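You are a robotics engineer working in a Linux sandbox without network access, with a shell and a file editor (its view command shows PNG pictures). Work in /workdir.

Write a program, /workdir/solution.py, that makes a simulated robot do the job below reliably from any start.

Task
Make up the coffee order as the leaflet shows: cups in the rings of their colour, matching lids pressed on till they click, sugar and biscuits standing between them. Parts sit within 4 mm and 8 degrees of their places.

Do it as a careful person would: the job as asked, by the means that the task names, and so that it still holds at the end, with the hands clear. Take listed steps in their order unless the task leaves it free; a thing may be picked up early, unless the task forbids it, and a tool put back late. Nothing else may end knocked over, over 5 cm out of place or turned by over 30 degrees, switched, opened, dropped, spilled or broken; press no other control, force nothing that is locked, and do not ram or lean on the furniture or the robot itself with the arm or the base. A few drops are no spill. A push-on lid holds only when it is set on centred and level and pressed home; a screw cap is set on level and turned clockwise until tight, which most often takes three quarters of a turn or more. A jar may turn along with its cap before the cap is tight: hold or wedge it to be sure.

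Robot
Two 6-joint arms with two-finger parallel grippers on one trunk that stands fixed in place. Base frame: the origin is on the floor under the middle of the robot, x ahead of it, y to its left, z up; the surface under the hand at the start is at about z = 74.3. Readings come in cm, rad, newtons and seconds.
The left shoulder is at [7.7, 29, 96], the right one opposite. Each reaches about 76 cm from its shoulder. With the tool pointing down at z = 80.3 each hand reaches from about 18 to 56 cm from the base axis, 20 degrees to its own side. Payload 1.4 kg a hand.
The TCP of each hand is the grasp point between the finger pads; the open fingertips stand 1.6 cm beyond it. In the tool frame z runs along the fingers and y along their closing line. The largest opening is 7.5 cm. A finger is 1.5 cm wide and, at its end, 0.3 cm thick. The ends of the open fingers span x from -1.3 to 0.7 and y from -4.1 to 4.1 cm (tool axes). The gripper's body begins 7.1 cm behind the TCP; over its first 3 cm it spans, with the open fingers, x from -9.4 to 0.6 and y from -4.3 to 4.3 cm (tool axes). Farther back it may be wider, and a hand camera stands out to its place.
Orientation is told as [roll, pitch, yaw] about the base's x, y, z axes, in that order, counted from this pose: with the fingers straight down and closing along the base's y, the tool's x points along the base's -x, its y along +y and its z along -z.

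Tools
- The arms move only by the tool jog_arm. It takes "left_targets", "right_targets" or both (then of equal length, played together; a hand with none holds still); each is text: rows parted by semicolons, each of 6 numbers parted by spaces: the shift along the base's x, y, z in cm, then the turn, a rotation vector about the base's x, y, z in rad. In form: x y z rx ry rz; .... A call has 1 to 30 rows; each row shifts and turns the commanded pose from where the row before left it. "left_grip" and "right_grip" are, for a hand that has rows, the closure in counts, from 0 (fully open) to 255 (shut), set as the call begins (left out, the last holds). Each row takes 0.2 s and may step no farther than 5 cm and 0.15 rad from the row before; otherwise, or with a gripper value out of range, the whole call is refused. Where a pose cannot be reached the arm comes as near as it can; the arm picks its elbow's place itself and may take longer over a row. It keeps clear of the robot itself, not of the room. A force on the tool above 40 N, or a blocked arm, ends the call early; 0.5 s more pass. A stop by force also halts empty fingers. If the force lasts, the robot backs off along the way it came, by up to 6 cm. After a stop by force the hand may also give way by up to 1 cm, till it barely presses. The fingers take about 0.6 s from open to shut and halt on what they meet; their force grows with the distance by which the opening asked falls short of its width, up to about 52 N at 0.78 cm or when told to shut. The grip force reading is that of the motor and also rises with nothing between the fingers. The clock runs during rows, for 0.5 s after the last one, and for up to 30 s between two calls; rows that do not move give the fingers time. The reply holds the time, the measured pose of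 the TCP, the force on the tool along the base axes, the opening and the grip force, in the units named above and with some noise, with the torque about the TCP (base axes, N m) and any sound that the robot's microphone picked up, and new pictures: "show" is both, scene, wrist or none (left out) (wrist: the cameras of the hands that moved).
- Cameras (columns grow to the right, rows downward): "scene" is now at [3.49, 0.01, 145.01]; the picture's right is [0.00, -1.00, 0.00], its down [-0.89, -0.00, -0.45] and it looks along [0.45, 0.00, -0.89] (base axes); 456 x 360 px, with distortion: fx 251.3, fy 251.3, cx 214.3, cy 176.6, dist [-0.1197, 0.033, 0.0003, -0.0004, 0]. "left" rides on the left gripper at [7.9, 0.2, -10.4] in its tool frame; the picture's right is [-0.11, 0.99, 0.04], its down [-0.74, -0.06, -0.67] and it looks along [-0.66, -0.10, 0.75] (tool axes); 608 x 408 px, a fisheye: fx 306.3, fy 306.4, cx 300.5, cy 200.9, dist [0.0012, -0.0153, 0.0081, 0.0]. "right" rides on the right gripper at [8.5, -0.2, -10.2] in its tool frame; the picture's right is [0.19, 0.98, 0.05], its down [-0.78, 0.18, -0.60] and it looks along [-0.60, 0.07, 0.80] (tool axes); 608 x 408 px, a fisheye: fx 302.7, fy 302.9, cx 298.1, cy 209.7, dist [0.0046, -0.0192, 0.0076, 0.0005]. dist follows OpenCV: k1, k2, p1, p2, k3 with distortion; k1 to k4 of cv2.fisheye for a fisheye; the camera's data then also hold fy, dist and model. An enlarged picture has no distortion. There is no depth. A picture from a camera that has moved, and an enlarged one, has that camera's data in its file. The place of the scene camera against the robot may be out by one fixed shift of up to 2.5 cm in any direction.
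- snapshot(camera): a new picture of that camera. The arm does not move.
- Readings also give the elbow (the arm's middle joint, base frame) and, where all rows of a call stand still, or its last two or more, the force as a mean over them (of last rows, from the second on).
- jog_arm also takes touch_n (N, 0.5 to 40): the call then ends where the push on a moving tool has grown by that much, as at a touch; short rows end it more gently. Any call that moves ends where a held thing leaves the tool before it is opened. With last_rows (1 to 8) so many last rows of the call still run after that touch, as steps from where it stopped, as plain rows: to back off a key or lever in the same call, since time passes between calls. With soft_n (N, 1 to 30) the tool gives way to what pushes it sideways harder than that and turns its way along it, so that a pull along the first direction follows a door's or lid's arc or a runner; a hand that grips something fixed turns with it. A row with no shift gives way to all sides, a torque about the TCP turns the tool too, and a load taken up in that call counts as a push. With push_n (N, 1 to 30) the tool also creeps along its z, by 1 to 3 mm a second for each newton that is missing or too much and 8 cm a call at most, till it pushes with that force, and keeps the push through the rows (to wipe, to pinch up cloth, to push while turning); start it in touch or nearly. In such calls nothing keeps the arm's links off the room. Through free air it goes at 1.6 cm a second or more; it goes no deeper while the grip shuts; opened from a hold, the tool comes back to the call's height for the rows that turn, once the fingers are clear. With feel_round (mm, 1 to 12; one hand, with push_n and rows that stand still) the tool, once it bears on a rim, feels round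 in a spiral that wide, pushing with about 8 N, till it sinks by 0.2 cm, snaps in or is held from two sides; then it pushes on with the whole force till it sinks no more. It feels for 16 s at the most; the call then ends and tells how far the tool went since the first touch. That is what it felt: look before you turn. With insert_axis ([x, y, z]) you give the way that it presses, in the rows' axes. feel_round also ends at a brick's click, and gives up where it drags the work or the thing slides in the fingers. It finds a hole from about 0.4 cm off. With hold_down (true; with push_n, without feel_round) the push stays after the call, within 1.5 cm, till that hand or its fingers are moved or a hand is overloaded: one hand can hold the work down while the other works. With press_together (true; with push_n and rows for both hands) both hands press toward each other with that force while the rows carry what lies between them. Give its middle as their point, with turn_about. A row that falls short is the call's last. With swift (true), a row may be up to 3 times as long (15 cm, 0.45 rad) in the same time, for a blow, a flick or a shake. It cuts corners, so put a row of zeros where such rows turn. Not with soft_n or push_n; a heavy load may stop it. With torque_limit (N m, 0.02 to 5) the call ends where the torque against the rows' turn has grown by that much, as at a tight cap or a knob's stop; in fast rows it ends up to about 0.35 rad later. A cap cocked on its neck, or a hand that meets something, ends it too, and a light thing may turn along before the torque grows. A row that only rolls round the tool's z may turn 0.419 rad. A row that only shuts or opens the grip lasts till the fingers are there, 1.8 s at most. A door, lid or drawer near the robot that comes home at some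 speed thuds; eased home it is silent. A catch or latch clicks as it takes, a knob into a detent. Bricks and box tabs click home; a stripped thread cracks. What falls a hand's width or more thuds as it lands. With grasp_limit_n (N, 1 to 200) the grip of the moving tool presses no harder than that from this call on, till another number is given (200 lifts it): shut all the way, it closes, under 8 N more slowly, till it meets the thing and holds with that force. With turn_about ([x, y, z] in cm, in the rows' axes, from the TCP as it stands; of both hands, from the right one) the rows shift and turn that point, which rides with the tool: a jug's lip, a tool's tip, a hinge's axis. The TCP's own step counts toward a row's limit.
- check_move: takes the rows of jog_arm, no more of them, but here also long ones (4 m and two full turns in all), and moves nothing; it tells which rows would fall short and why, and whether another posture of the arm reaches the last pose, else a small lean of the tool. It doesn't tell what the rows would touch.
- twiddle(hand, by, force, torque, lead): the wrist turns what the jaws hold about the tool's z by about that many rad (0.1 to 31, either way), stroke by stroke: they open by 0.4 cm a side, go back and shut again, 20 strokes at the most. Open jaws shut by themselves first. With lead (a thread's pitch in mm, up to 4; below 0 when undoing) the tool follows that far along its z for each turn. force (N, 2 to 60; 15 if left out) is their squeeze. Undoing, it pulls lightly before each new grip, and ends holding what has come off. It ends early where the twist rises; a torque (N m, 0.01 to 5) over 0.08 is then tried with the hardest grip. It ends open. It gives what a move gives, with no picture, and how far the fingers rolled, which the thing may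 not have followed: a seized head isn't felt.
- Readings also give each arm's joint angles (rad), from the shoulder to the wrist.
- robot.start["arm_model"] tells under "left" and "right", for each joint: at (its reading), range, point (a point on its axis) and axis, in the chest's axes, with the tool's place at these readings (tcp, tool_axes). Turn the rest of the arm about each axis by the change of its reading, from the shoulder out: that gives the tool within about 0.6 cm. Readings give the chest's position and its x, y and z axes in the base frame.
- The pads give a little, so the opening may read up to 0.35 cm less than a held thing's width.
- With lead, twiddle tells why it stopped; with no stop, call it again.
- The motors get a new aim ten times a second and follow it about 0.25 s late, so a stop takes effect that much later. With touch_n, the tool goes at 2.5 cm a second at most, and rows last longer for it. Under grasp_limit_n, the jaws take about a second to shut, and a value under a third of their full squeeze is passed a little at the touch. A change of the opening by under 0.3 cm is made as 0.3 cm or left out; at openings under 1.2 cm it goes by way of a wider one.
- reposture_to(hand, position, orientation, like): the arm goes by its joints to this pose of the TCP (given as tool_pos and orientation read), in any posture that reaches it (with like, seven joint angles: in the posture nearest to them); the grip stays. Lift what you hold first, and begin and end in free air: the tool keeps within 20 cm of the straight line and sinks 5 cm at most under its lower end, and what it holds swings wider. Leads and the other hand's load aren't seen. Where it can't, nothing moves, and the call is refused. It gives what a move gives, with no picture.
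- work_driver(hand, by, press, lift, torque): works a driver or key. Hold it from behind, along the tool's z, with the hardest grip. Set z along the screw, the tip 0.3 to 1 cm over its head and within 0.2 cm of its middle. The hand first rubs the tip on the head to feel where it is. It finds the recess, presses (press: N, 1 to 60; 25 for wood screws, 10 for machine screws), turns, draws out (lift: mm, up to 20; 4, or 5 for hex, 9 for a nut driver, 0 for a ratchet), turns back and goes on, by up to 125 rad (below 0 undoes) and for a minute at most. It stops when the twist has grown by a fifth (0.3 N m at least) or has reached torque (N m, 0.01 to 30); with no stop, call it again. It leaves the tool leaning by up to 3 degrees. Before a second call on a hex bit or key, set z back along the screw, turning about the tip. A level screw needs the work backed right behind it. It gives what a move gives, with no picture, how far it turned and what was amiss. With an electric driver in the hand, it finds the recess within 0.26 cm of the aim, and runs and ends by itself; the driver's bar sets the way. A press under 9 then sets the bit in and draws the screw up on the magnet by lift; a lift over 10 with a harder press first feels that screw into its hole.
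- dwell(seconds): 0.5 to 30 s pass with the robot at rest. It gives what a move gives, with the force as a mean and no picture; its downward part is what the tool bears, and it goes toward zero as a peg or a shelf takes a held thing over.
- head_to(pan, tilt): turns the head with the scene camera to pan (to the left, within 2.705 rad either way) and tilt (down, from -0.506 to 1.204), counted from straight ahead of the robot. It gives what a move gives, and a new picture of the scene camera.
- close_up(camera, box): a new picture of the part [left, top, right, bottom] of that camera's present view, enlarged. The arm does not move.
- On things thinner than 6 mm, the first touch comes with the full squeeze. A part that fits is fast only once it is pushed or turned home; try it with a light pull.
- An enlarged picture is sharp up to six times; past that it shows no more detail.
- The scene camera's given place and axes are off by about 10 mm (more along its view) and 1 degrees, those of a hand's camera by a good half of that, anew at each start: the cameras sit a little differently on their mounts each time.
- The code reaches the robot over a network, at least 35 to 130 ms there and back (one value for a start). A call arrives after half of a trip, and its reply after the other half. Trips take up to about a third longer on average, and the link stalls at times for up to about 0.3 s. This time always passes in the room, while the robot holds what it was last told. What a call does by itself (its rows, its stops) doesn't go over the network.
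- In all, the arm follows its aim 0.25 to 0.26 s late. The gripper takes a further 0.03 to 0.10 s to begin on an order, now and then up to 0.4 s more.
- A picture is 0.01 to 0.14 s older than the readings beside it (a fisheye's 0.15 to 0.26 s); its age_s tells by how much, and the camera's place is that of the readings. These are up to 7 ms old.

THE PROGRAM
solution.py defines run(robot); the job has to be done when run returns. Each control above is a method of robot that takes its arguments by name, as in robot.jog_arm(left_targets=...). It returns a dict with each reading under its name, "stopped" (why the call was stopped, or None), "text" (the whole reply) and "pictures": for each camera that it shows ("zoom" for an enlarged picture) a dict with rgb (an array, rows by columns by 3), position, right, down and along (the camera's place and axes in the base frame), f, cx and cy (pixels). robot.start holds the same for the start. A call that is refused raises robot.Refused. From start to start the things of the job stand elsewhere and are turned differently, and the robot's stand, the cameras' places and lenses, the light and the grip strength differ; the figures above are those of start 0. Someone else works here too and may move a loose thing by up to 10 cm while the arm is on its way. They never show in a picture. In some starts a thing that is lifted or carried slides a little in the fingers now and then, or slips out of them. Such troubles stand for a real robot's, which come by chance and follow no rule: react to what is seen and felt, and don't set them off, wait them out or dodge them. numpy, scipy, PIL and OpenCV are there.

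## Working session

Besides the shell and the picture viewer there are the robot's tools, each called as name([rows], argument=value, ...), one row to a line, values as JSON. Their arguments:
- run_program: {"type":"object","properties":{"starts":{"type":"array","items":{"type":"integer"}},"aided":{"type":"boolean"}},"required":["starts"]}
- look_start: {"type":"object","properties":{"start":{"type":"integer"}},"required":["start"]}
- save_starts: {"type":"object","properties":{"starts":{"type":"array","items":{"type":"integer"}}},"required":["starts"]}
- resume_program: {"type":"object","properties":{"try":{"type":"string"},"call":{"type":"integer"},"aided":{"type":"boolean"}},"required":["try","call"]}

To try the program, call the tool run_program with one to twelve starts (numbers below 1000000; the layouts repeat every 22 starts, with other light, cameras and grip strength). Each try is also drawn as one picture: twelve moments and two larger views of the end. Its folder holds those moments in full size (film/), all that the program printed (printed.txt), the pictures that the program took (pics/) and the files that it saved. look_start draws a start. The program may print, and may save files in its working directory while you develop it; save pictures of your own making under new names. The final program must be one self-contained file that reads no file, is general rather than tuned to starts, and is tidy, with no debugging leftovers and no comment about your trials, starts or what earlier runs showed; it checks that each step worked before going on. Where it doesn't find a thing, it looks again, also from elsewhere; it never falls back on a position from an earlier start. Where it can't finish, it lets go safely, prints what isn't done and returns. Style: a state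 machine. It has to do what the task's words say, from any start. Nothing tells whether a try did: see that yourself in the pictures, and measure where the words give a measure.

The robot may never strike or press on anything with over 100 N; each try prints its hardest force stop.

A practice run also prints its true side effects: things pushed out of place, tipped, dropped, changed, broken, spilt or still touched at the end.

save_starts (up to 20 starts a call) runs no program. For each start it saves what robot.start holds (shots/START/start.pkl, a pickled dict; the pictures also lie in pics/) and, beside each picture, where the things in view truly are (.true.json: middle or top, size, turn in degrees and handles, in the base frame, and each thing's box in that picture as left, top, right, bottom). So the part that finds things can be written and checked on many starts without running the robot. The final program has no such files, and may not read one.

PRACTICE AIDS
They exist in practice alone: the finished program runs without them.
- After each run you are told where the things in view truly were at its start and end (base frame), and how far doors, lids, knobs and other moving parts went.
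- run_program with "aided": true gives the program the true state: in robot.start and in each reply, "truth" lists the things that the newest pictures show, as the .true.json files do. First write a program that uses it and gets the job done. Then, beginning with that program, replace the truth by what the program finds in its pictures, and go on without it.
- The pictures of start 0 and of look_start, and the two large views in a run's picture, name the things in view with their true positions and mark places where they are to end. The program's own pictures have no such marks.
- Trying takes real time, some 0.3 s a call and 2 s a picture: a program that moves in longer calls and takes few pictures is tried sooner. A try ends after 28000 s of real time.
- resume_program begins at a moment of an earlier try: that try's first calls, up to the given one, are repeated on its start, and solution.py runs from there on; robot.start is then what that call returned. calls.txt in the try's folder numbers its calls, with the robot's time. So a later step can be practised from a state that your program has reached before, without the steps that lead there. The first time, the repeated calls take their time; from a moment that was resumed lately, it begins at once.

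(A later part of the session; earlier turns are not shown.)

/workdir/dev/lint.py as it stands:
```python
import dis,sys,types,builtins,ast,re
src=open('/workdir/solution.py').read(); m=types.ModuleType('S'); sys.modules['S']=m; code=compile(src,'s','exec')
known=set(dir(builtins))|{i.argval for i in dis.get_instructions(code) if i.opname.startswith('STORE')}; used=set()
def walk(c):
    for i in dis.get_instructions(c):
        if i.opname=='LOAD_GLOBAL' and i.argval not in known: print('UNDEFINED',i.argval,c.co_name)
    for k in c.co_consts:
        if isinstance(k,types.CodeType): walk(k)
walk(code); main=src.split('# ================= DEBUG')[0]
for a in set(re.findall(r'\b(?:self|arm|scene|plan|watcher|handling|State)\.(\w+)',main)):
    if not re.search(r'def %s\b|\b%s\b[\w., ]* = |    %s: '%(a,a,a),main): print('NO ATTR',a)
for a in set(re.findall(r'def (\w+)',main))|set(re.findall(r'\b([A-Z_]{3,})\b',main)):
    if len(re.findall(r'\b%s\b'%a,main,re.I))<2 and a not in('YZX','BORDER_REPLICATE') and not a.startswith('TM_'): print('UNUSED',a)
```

run_program(starts=[10,11,12,13,14,15,16,17,18,19,20,21])

```text
start 10: the program ran to its end; ended at 937 s after 674 calls; force stops 0; side effects: none; picture: runs/025_start10/film.png
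truly, at the start (base frame, cm): cup carrier middle [31.6, -0.2, 75.8], turned 84.0 degrees; black piccolo cup middle [29.9, 20.0, 77.4], turned -87.0 degrees; black piccolo cup middle [42.5, 20.1, 77.4], turned -86.0 degrees; white piccolo cup middle [26.1, -19.9, 77.4], turned -119.0 degrees; white piccolo cup middle [35.7, -24.5, 77.4], turned -97.0 degrees; wrapped biscuit middle [50.3, 24.1, 78.4], turned 72.0 degrees; sugar stick middle [52.1, 29.5, 78.5]; wrapped biscuit middle [51.1, -28.5, 78.4], turned 72.0 degrees; sugar stick middle [49.2, -33.9, 78.5]; black piccolo lid middle [30.1, 31.2, 75.2], turned 25.0 degrees; black piccolo lid middle [43.0, 35.5, 75.2], turned -24.0 degrees; white piccolo lid middle [24.2, -31.6, 75.2], turned -26.0 degrees; white piccolo lid middle [35.5, -35.9, 75.2], turned 29.0 degrees; sugar caddy middle [50.3, -31.0, 75.6], turned -108.0 degrees; sugar caddy middle [51.2, 26.6, 75.6], turned -108.0 degrees; leaflet middle [66.1, 0.1, 88.1], turned -102.0 degrees
truly, at the end (base frame, cm): cup carrier middle [31.8, -0.2, 75.8], turned 84.0 degrees; black piccolo cup middle [26.6, -7.1, 77.7], turned -76.0 degrees; black piccolo cup middle [35.4, -8.2, 77.7], turned -124.0 degrees; white piccolo cup middle [28.3, 7.8, 77.7], turned -102.0 degrees; white piccolo cup middle [37.2, 6.9, 77.7], turned -61.0 degrees; wrapped biscuit middle [37.6, -0.9, 78.2], turned 85.0 degrees; sugar stick middle [33.9, -0.4, 78.3]; wrapped biscuit middle [25.9, 0.5, 78.2], turned 84.0 degrees; sugar stick middle [29.9, 0.1, 78.3]; black piccolo lid middle [35.4, -8.2, 81.0], turned -62.0 degrees; black piccolo lid middle [26.6, -7.1, 81.0], turned -99.0 degrees; white piccolo lid middle [37.2, 6.9, 81.0], turned 114.0 degrees; white piccolo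 lid middle [28.3, 7.8, 81.0], turned 106.0 degrees; sugar caddy middle [50.1, -30.8, 75.6], turned -110.0 degrees
The order is made up.

start 11: the program ran to its end; ended at 931 s after 639 calls; force stops 0; side effects: none; picture: runs/025_start11/film.png
truly, at the start (base frame, cm): cup carrier middle [38.0, 0.5, 76.4], turned 161.0 degrees; black piccolo cup middle [31.2, 22.8, 78.0], turned -65.0 degrees; black piccolo cup middle [47.1, 20.7, 78.0], turned -79.0 degrees; white piccolo cup middle [33.6, -18.9, 78.0], turned -85.0 degrees; white piccolo cup middle [43.5, -21.1, 78.0], turned -89.0 degrees; wrapped biscuit middle [57.3, 24.0, 79.1], turned 76.0 degrees; sugar stick middle [58.7, 29.8, 79.2]; wrapped biscuit middle [57.6, -24.1, 79.1], turned 88.0 degrees; sugar stick middle [57.4, -30.1, 79.2]; black piccolo lid middle [37.4, 33.9, 75.7], turned -115.0 degrees; black piccolo lid middle [47.7, 33.9, 75.7], turned -47.0 degrees; white piccolo lid middle [37.3, -33.3, 75.7], turned 22.0 degrees; white piccolo lid middle [49.0, -31.2, 75.7], turned 59.0 degrees; sugar caddy middle [57.5, -26.9, 76.2], turned -92.0 degrees; leaflet middle [72.8, 2.6, 87.3], turned -84.0 degrees; sugar caddy middle [58.0, 26.7, 76.2], turned -104.0 degrees
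truly, at the end (base frame, cm): cup carrier middle [38.2, 0.6, 76.4], turned 160.0 degrees; black piccolo cup middle [44.0, -6.4, 78.4], turned -60.0 degrees; black piccolo cup middle [47.0, 2.3, 78.4], turned -101.0 degrees; white piccolo cup middle [32.5, 7.7, 78.4], turned -54.0 degrees; white piccolo cup middle [29.3, -1.1, 78.4], turned -49.0 degrees; wrapped biscuit middle [40.2, 6.5, 78.9], turned -19.0 degrees; sugar stick middle [37.5, -1.4, 79.0]; wrapped biscuit middle [36.0, -5.3, 78.9], turned 161.0 degrees; sugar stick middle [38.9, 2.6, 79.0]; black piccolo lid middle [44.0, -6.4, 81.8], turned -168.0 degrees; black piccolo lid middle [47.0, 2.3, 81.8], turned -84.0 degrees; white piccolo lid middle [32.5, 7.7, 81.8], turned 76.0 degrees; white piccolo lid middle [29.3, -1.1, 81.8], turned 112.0 degrees
The order is made up.

start 12: the program ran to its end; ended at 1398 s after 1037 calls; force stops 0; side effects: none; picture: runs/025_start12/film.png
truly, at the start (base frame, cm): cup carrier middle [40.5, 2.5, 76.0], turned 57.0 degrees; black piccolo cup middle [30.6, 23.6, 77.5], turned -98.0 degrees; black piccolo cup middle [45.7, 20.4, 77.5], turned -109.0 degrees; white piccolo cup middle [36.3, -20.7, 77.5], turned -114.0 degrees; white piccolo cup middle [46.9, -24.1, 77.5], turned -80.0 degrees; wrapped biscuit middle [61.5, 25.6, 78.6], turned 83.0 degrees; sugar stick middle [62.2, 31.5, 78.8]; wrapped biscuit middle [58.0, -25.8, 78.6], turned 83.0 degrees; sugar stick middle [57.2, -31.7, 78.8]; black piccolo lid middle [35.7, 35.4, 75.3], turned -106.0 degrees; black piccolo lid middle [51.7, 31.6, 75.3], turned -46.0 degrees; white piccolo lid middle [29.1, -33.9, 75.3], turned 36.0 degrees; white piccolo lid middle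 [47.9, -36.8, 75.3], turned 47.0 degrees; sugar caddy middle [57.6, -28.5, 75.8], turned -97.0 degrees
truly, at the end (base frame, cm): cup carrier middle [40.8, 2.5, 76.0], turned 58.0 degrees; black piccolo cup middle [40.6, -6.5, 77.9], turned -116.0 degrees; black piccolo cup middle [32.8, -1.5, 77.9], turned -164.0 degrees; white piccolo cup middle [41.3, 11.5, 77.9], turned -87.0 degrees; white piccolo cup middle [48.6, 6.6, 77.9], turned -61.0 degrees; wrapped biscuit middle [35.7, 5.8, 78.4], turned 56.0 degrees; sugar stick middle [42.6, 1.3, 78.6]; wrapped biscuit middle [45.8, -0.7, 78.4], turned 58.0 degrees; sugar stick middle [38.9, 3.4, 78.1]; black piccolo lid middle [40.6, -6.5, 81.3], turned -164.0 degrees; black piccolo lid middle [32.8, -1.5, 81.3], turned -99.0 degrees; white piccolo lid middle [48.6, 6.6, 81.3], turned 140.0 degrees; white piccolo lid middle [41.3, 11.5, 81.3], turned 103.0 degrees
The order is made up.

start 13: the program ran to its end; ended at 990 s after 677 calls; force stops 0; side effects: none; picture: runs/025_start13/film.png
truly, at the start (base frame, cm): cup carrier middle [41.5, 5.5, 75.4], turned -173.0 degrees; black piccolo cup middle [29.6, 24.2, 77.1], turned -79.0 degrees; black piccolo cup middle [46.2, 22.5, 77.1], turned -79.0 degrees; white piccolo cup middle [41.2, -8.8, 77.1], turned -73.0 degrees; white piccolo cup middle [52.6, -8.7, 77.1], turned -93.0 degrees; wrapped biscuit middle [56.6, 28.1, 78.2], turned 88.0 degrees; sugar stick middle [56.8, 34.3, 78.4]; wrapped biscuit middle [59.6, -16.8, 78.2], turned 102.0 degrees; sugar stick middle [60.8, -22.8, 78.3]; black piccolo lid middle [30.5, 34.0, 74.7], turned -46.0 degrees; black piccolo lid middle [41.0, 34.5, 74.7], turned -40.0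 degrees; white piccolo lid middle [41.4, -32.0, 74.7], turned 10.0 degrees; white piccolo lid middle [51.5, -33.2, 74.7], turned 144.0 degrees; sugar caddy middle [56.7, 31.0, 75.2], turned -92.0 degrees
truly, at the end (base frame, cm): cup carrier middle [41.8, 5.5, 75.4], turned -174.0 degrees; black piccolo cup middle [49.4, 11.0, 77.5], turned -56.0 degrees; black piccolo cup middle [50.3, 1.6, 77.5], turned -104.0 degrees; white piccolo cup middle [34.5, -0.1, 77.5], turned -70.0 degrees; white piccolo cup middle [33.3, 9.2, 77.5], turned -62.0 degrees; wrapped biscuit middle [42.5, -0.7, 78.0], turned 6.0 degrees; sugar stick middle [41.6, 7.7, 78.2]; wrapped biscuit middle [41.1, 11.9, 78.0], turned -173.0 degrees; sugar stick middle [42.1, 3.3, 78.1]; black piccolo lid middle [49.4, 11.0, 81.0], turned -124.0 degrees; black piccolo lid middle [50.3, 1.6, 81.0], turned -72.0 degrees; white piccolo lid middle [33.3, 9.2, 81.0], turned 68.0 degrees; white piccolo lid middle [34.5, -0.1, 81.0], turned -172.0 degrees
The order is made up.

start 14: the program ran to its end; ended at 1247 s after 1084 calls; force stops 0; side effects: none; picture: runs/025_start14/film.png
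truly, at the start (base frame, cm): cup carrier middle [45.2, 10.0, 76.3], turned -165.0 degrees; black piccolo cup middle [31.8, 27.2, 77.9], turned 35.0 degrees; black piccolo cup middle [43.6, 25.9, 77.9], turned -68.0 degrees; white piccolo cup middle [39.3, -14.6, 77.9], turned -61.0 degrees; white piccolo cup middle [54.5, -4.4, 77.9], turned -70.0 degrees; wrapped biscuit middle [55.3, 32.4, 79.1], turned 107.0 degrees; sugar stick middle [53.5, 38.3, 79.2]; wrapped biscuit middle [70.0, -13.4, 79.1], turned 95.0 degrees; sugar stick middle [70.5, -19.6, 79.2]; black piccolo lid middle [28.0, 36.5, 75.5], turned -2.0 degrees; black piccolo lid middle [40.8, 40.2, 75.5], turned -11.0 degrees; white piccolo lid middle [37.1, -27.7, 75.5], turned -12.0 degrees; white piccolo lid middle [52.1, -15.2, 75.5], turned 77.0 degrees; sugar caddy middle [54.5, 35.2, 76.1], turned -73.0 degrees; leaflet middle [73.0, 16.9, 87.7], turned -86.0 degrees
truly, at the end (base frame, cm): cup carrier middle [45.5, 10.1, 76.3], turned -165.0 degrees; black piccolo cup middle [54.6, 7.4, 78.3], turned 52.0 degrees; black piccolo cup middle [52.1, 16.7, 78.3], turned -78.0 degrees; white piccolo cup middle [39.0, 3.6, 78.3], turned -50.0 degrees; white piccolo cup middle [36.5, 12.7, 78.3], turned -41.0 degrees; wrapped biscuit middle [43.8, 16.3, 78.8], turned 15.0 degrees; sugar stick middle [44.9, 12.2, 79.0]; wrapped biscuit middle [47.2, 3.8, 78.8], turned -166.0 degrees; sugar stick middle [45.9, 8.1, 78.9]; black piccolo lid middle [52.1, 16.7, 81.8], turned -76.0 degrees; black piccolo lid middle [54.6, 7.4, 81.8], turned -57.0 degrees; white piccolo lid middle [39.0, 3.6, 81.8], turned 22.0 degrees; white piccolo lid middle [36.5, 12.7, 81.8], turned 111.0 degrees; sugar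 caddy middle [54.4, 35.1, 76.1], turned -73.0 degrees
truly, parts that move: label print key slides from 0 (shut) to 3 (open) mm: -0 at the start, -0 to -0 on the way, -0 at the end
The order is made up.

start 15: the program ran to its end; ended at 936 s after 655 calls; force stops 0; side effects: none; picture: runs/025_start15/film.png
truly, at the start (base frame, cm): cup carrier middle [49.2, 3.6, 75.9], turned 1.0 degrees; black piccolo cup middle [40.4, 20.3, 77.5], turned -98.0 degrees; black piccolo cup middle [50.9, 24.9, 77.5], turned -94.0 degrees; white piccolo cup middle [37.5, -18.7, 77.5], turned -82.0 degrees; white piccolo cup middle [54.1, -13.6, 77.5], turned -82.0 degrees; wrapped biscuit middle [62.9, 27.3, 78.6], turned 99.0 degrees; sugar stick middle [61.9, 33.2, 78.7]; wrapped biscuit middle [56.2, -23.1, 78.6], turned 99.0 degrees; sugar stick middle [57.1, -29.0, 78.7]; black piccolo lid middle [38.3, 41.3, 75.2], turned -105.0 degrees; black piccolo lid middle [50.9, 35.8, 75.2], turned -37.0 degrees; white piccolo lid middle [34.2, -34.1, 75.2], turned -4.0 degrees; white piccolo lid middle [47.8, -31.3, 75.2], turned 41.0 degrees; sugar caddy middle [56.6, -25.8, 75.7], turned -81.0 degrees
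truly, at the end (base frame, cm): cup carrier middle [50.0, 4.0, 75.9], turned 2.0 degrees; black piccolo cup middle [42.4, -0.9, 77.9], turned -131.0 degrees; black piccolo cup middle [42.0, 8.3, 77.9], turned -123.0 degrees; white piccolo cup middle [57.8, 8.9, 77.9], turned -52.0 degrees; white piccolo cup middle [57.8, -0.5, 77.9], turned -80.0 degrees; wrapped biscuit middle [49.8, 10.2, 78.4], turned 2.0 degrees; sugar stick middle [49.8, 6.1, 78.5]; wrapped biscuit middle [50.2, -2.3, 78.4], turned -179.0 degrees; sugar stick middle [50.0, 1.9, 78.5]; black piccolo lid middle [42.4, -0.9, 81.3], turned -165.0 degrees; black piccolo lid middle [42.0, 8.3, 81.3], turned -81.0 degrees; white piccolo lid middle [57.8, -0.5, 81.3], turned 52.0 degrees; white piccolo lid middle [57.8, 8.9, 81.3], turned 84.0 degrees
The order is made up.

start 16: the program ran to its end; ended at 1820 s after 1172 calls; force stops 0; side effects: none; picture: runs/025_start16/film.png
truly, at the start (base frame, cm): cup carrier middle [42.4, 4.1, 75.8], turned -7.0 degrees; black piccolo cup middle [36.7, 21.8, 77.5], turned 67.0 degrees; black piccolo cup middle [49.0, 22.2, 77.5], turned -57.0 degrees; white piccolo cup middle [35.9, -16.9, 77.5], turned -133.0 degrees; white piccolo cup middle [47.5, -19.0, 77.5], turned 152.0 degrees; wrapped biscuit middle [59.0, 24.2, 78.7], turned 89.0 degrees; sugar stick middle [59.1, 30.6, 78.8]; wrapped biscuit middle [58.1, -16.5, 78.7], turned 78.0 degrees; sugar stick middle [56.7, -22.7, 78.8]; black piccolo lid middle [34.0, 33.6, 75.1], turned -91.0 degrees; black piccolo lid middle [44.9, 37.1, 75.1], turned -42.0 degrees; white piccolo lid middle [36.5, -33.2, 75.1], turned 85.0 degrees; white piccolo lid middle [47.8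, -37.7, 75.1], turned 74.0 degrees; sugar caddy middle [57.5, -19.4, 75.6], turned -102.0 degrees; sugar caddy middle [59.1, 27.2, 75.6], turned -91.0 degrees
truly, at the end (base frame, cm): cup carrier middle [42.8, 4.1, 75.8], turned -7.0 degrees; black piccolo cup middle [34.1, 0.2, 77.9], turned 33.0 degrees; black piccolo cup middle [35.2, 9.9, 77.9], turned -78.0 degrees; white piccolo cup middle [51.8, 8.0, 77.9], turned -103.0 degrees; white piccolo cup middle [50.5, -1.8, 77.9], turned 162.0 degrees; wrapped biscuit middle [43.7, 10.7, 78.5], turned -6.0 degrees; sugar stick middle [43.0, 6.3, 78.6]; wrapped biscuit middle [42.0, -2.4, 78.5], turned 173.0 degrees; sugar stick middle [33.5, -11.6, 75.0]; black piccolo lid middle [34.1, 0.2, 81.6], turned -146.0 degrees; black piccolo lid middle [35.2, 9.9, 81.5], turned -83.0 degrees; white piccolo lid middle [51.8, 8.0, 81.5], turned 139.0 degrees; white piccolo lid middle [50.5, -1.8, 81.6], turned 115.0 degrees
Not done: sugar stick

start 17: the program ran to its end; ended at 927 s after 644 calls; force stops 0; side effects: none; picture: runs/025_start17/film.png
truly, at the start (base frame, cm): cup carrier middle [34.7, 5.3, 76.0], turned -86.0 degrees; black piccolo cup middle [27.5, 26.1, 77.6], turned -84.0 degrees; black piccolo cup middle [48.6, 26.0, 77.6], turned -115.0 degrees; white piccolo cup middle [39.4, -15.8, 77.6], turned -82.0 degrees; white piccolo cup middle [54.9, -6.2, 77.6], turned -54.0 degrees; wrapped biscuit middle [66.5, 25.0, 78.7], turned 74.0 degrees; wrapped biscuit middle [56.9, -17.6, 78.7], turned 93.0 degrees; sugar stick middle [57.2, -23.7, 78.9]; black piccolo lid middle [35.2, 35.1, 75.3], turned -117.0 degrees; black piccolo lid middle [49.8, 39.9, 75.3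], turned -30.0 degrees; white piccolo lid middle [32.5, -28.4, 75.3], turned 30.0 degrees; white piccolo lid middle [44.4, -31.0, 75.3], turned 51.0 degrees; sugar caddy middle [57.0, -20.4, 75.8], turned -87.0 degrees; leaflet middle [73.7, -3.0, 88.6], turned -90.0 degrees; sugar caddy middle [67.3, 27.7, 75.8], turned -106.0 degrees
truly, at the end (base frame, cm): cup carrier middle [35.0, 5.3, 76.0], turned -87.0 degrees; black piccolo cup middle [30.0, 12.8, 78.0], turned -106.0 degrees; black piccolo cup middle [39.3, 13.4, 78.0], turned -131.0 degrees; white piccolo cup middle [40.0, -2.3, 78.0], turned -75.0 degrees; white piccolo cup middle [30.9, -2.7, 78.0], turned -18.0 degrees; wrapped biscuit middle [41.3, 5.6, 78.5], turned 94.0 degrees; sugar stick middle [32.8, 5.2, 78.7]; wrapped biscuit middle [28.6, 5.0, 78.5], turned 93.0 degrees; sugar stick middle [37.1, 5.5, 78.7]; black piccolo lid middle [30.0, 12.8, 81.5], turned -166.0 degrees; black piccolo lid middle [39.3, 13.4, 81.5], turned -72.0 degrees; white piccolo lid middle [40.0, -2.3, 81.5], turned 82.0 degrees; white piccolo lid middle [30.9, -2.7, 81.5], turned 100.0 degrees
The order is made up.

start 18: the program ran to its end; ended at 962 s after 736 calls; force stops 0; side effects: none; picture: runs/025_start18/film.png
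truly, at the start (base frame, cm): cup carrier middle [33.0, 3.0, 76.0], turned 79.0 degrees; black piccolo cup middle [32.7, 22.4, 77.5], turned -85.0 degrees; black piccolo cup middle [52.5, 11.3, 77.5], turned -80.0 degrees; white piccolo cup middle [24.6, -16.8, 77.5], turned -107.0 degrees; white piccolo cup middle [33.8, -18.5, 77.5], turned -103.0 degrees; wrapped biscuit middle [43.7, 19.4, 78.6], turned 77.0 degrees; sugar stick middle [45.0, 25.1, 78.7]; wrapped biscuit middle [54.7, -24.5, 78.6], turned 95.0 degrees; sugar stick middle [55.2, -30.3, 78.7]; black piccolo lid middle [34.5, 37.3, 75.3], turned -87.0 degrees; black piccolo lid middle [50.3, 37.6, 75.3], turned -63.0 degrees; white piccolo lid middle [27.3, -32.3, 75.3], turned -8.0 degrees; white piccolo lid middle [39.0, -30.9, 75.3], turned -65.0 degrees; sugar caddy middle [44.3, 22.0, 75.8], turned -103.0 degrees; sugar caddy middle [55.0, -27.2, 75.8], turned -85.0 degrees; leaflet middle [69.0, 1.4, 88.6], turned -91.0 degrees
truly, at the end (base frame, cm): cup carrier middle [33.3, 3.1, 76.0], turned 79.0 degrees; black piccolo cup middle [27.5, -3.7, 77.9], turned -131.0 degrees; black piccolo cup middle [36.4, -5.2, 77.9], turned -105.0 degrees; white piccolo cup middle [39.3, 9.8, 77.9], turned -28.0 degrees; white piccolo cup middle [30.4, 11.5, 77.9], turned -67.0 degrees; wrapped biscuit middle [39.2, 2.0, 78.4], turned 80.0 degrees; sugar stick middle [35.4, 2.7, 78.5]; wrapped biscuit middle [27.3, 4.1, 78.4], turned 80.0 degrees; sugar stick middle [31.3, 3.4, 78.5]; black piccolo lid middle [27.5, -3.7, 81.2], turned -156.0 degrees; black piccolo lid middle [36.4, -5.2, 81.2], turned -126.0 degrees; white piccolo lid middle [39.3, 9.8, 81.2], turned 108.0 degrees; white piccolo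 lid middle [30.4, 11.5, 81.2], turned -6.0 degrees; sugar caddy middle [44.2, 22.0, 75.8], turned -103.0 degrees
The order is made up.

start 19: the program ran to its end; ended at 933 s after 656 calls; force stops 0; side effects: none; picture: runs/025_start19/film.png
truly, at the start (base frame, cm): cup carrier middle [42.6, 8.4, 75.5], turned 97.0 degrees; black piccolo cup middle [31.5, 32.6, 77.0], turned -56.0 degrees; black piccolo cup middle [42.3, 30.8, 77.0], turned -151.0 degrees; white piccolo cup middle [29.0, -12.0, 77.0], turned -130.0 degrees; white piccolo cup middle [48.4, -10.1, 77.0], turned -76.0 degrees; wrapped biscuit middle [57.9, 37.1, 78.0], turned 75.0 degrees; sugar stick middle [59.4, 42.5, 78.1]; wrapped biscuit middle [55.9, -17.9, 78.0], turned 112.0 degrees; sugar stick middle [57.9, -23.2, 78.1]; black piccolo lid middle [28.7, 42.2, 74.8], turned -121.0 degrees; black piccolo lid middle [46.8, 40.4, 74.8], turned -71.0 degrees; white piccolo lid middle [32.8, -27.6, 74.8], turned -14.0 degrees; white piccolo lid middle [48.7, -24.0, 74.8], turned 77.0 degrees; sugar caddy middle [58.6, 39.7, 75.3], turned -105.0 degrees; sugar caddy middle [56.8, -20.4, 75.3], turned -68.0 degrees; leaflet middle [70.6, 9.2, 87.1], turned -86.0 degrees
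truly, at the end (base frame, cm): cup carrier middle [43.0, 8.6, 75.5], turned 97.0 degrees; black piccolo cup middle [39.5, 0.8, 77.4], turned -143.0 degrees; black piccolo cup middle [48.2, 1.9, 77.4], turned 176.0 degrees; white piccolo cup middle [37.7, 15.3, 77.4], turned -130.0 degrees; white piccolo cup middle [46.5, 16.5, 77.4], turned -56.0 degrees; wrapped biscuit middle [37.1, 7.8, 77.8], turned 97.0 degrees; sugar stick middle [44.9, 8.8, 77.9]; wrapped biscuit middle [48.7, 9.4, 77.8], turned 97.0 degrees; sugar stick middle [41.0, 8.4, 77.9]; black piccolo lid middle [39.5, 0.8, 80.5], turned 150.0 degrees; black piccolo lid middle [48.2, 1.9, 80.5], turned -123.0 degrees; white piccolo lid middle [46.5, 16.5, 80.5], turned -4.0 degrees; white piccolo lid middle [37.7, 15.3, 80.5], turned 119.0 degrees
The order is made up.

start 20: the program ran to its end; ended at 964 s after 669 calls; force stops 0; side effects: none; picture: runs/025_start20/film.png
truly, at the start (base frame, cm): cup carrier middle [41.5, 3.2, 75.0], turned 78.0 degrees; black piccolo cup middle [37.5, 24.8, 76.5], turned -136.0 degrees; black piccolo cup middle [46.9, 22.0, 76.5], turned -79.0 degrees; white piccolo cup middle [37.4, -18.8, 76.5], turned -101.0 degrees; white piccolo cup middle [50.5, -17.2, 76.5], turned 75.0 degrees; wrapped biscuit middle [58.2, 29.1, 77.6], turned 65.0 degrees; sugar stick middle [60.6, 34.4, 77.7]; wrapped biscuit middle [71.3, -17.9, 77.6], turned -102.0 degrees; sugar stick middle [70.0, -23.5, 77.7]; black piccolo lid middle [34.5, 39.1, 74.3], turned -62.0 degrees; black piccolo lid middle [46.7, 35.3, 74.3], turned 32.0 degrees; white piccolo lid middle [35.8, -29.7, 74.3], turned 25.0 degrees; white piccolo lid middle [48.1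, -32.6, 74.3], turned 38.0 degrees; sugar caddy middle [59.3, 31.6, 74.8], turned -115.0 degrees; leaflet middle [73.4, 9.7, 86.7], turned -92.0 degrees
truly, at the end (base frame, cm): cup carrier middle [41.9, 3.3, 75.0], turned 78.0 degrees; black piccolo cup middle [36.2, -3.2, 76.9], turned -174.0 degrees; black piccolo cup middle [44.9, -5.0, 76.9], turned -108.0 degrees; white piccolo cup middle [39.2, 11.7, 76.9], turned -64.0 degrees; white piccolo cup middle [47.8, 9.9, 76.9], turned 100.0 degrees; wrapped biscuit middle [47.7, 2.1, 77.4], turned 80.0 degrees; sugar stick middle [39.9, 3.7, 77.5]; wrapped biscuit middle [36.1, 4.6, 77.4], turned -102.0 degrees; sugar stick middle [43.9, 2.9, 77.5]; black piccolo lid middle [36.2, -3.2, 80.2], turned -137.0 degrees; black piccolo lid middle [44.9, -5.0, 80.2], turned -1.0 degrees; white piccolo lid middle [47.8, 9.9, 80.2], turned 71.0 degrees; white piccolo lid middle [39.2, 11.7, 80.2], turned 98.0 degrees
The order is made up.

start 21: the program ran to its end; ended at 989 s after 750 calls; force stops 0; side effects: none; picture: runs/025_start21/film.png
truly, at the start (base frame, cm): cup carrier middle [44.1, 11.4, 74.7], turned -6.0 degrees; black piccolo cup middle [29.5, 29.7, 76.4], turned -116.0 degrees; black piccolo cup middle [41.2, 26.6, 76.4], turned -97.0 degrees; white piccolo cup middle [35.1, -13.6, 76.4], turned -75.0 degrees; white piccolo cup middle [46.6, -14.6, 76.4], turned -83.0 degrees; wrapped biscuit middle [64.8, 29.4, 77.5], turned -87.0 degrees; sugar stick middle [64.8, 35.6, 77.7]; wrapped biscuit middle [57.5, -17.2, 77.5], turned -88.0 degrees; sugar stick middle [57.5, -23.6, 77.7]; black piccolo lid middle [34.4, 38.4, 73.9], turned -116.0 degrees; black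 piccolo lid middle [51.0, 29.7, 73.9], turned -29.0 degrees; white piccolo lid middle [29.1, -26.4, 73.9], turned 17.0 degrees; white piccolo lid middle [45.0, -24.2, 73.9], turned 90.0 degrees; sugar caddy middle [64.8, 32.4, 74.4], turned -90.0 degrees; sugar caddy middle [57.5, -20.2, 74.4], turned -90.0 degrees
truly, at the end (base frame, cm): cup carrier middle [44.5, 11.3, 74.7], turned -6.0 degrees; black piccolo cup middle [36.9, 17.0, 76.8], turned -94.0 degrees; black piccolo cup middle [35.7, 7.3, 76.8], turned -137.0 degrees; white piccolo cup middle [53.4, 15.2, 76.8], turned -39.0 degrees; white piccolo cup middle [52.3, 5.6, 76.8], turned -58.0 degrees; wrapped biscuit middle [45.3, 17.8, 77.3], turned 174.0 degrees; sugar stick middle [44.8, 13.5, 77.5]; wrapped biscuit middle [43.8, 4.7, 77.3], turned -7.0 degrees; sugar stick middle [44.3, 9.1, 77.5]; black piccolo lid middle [36.9, 17.0, 80.4], turned -151.0 degrees; black piccolo lid middle [35.7, 7.3, 80.4], turned -74.0 degrees; white piccolo lid middle [53.4, 15.2, 80.4], turned 66.0 degrees; white piccolo lid middle [52.3, 5.6, 80.4], turned 130.0 degrees
The order is made up.
```

```bash
cd /workdir; ls; ls runs | tail -15; cat runs/025_start16/printed.txt; cat runs/025_start12/printed.txt; wc -l parts/*.py; cat mk.sh
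```

```text
dev
mk.sh
mont.py
parts
parts_run17
parts_run19
parts_run20b
parts_run22
parts_run25
parts_run9
pics
runs
shots
solution.py
start0
v
024_start228
024_start249
024_start95
025_start10
025_start11
025_start12
025_start13
025_start14
025_start15
025_start16
025_start17
025_start18
025_start19
025_start20
025_start21
Not done: sugar stick
The order is made up.
  158 parts/1_base.py
  603 parts/2_shapes.py
  354 parts/3_arm.py
  269 parts/4_plan.py
  151 parts/5_scene.py
  582 parts/6_job.py
 2117 total
#!/bin/sh
# mk.sh [final|extra.py]
cd /workdir
if [ "$1" = final ]; then cat parts/*.py > solution.py; else cat parts/*.py dev/tail.py $1 > solution.py; fi
python3 -c "import ast;ast.parse(open('solution.py').read())" && wc -l solution.py
python3 dev/lint.py
```

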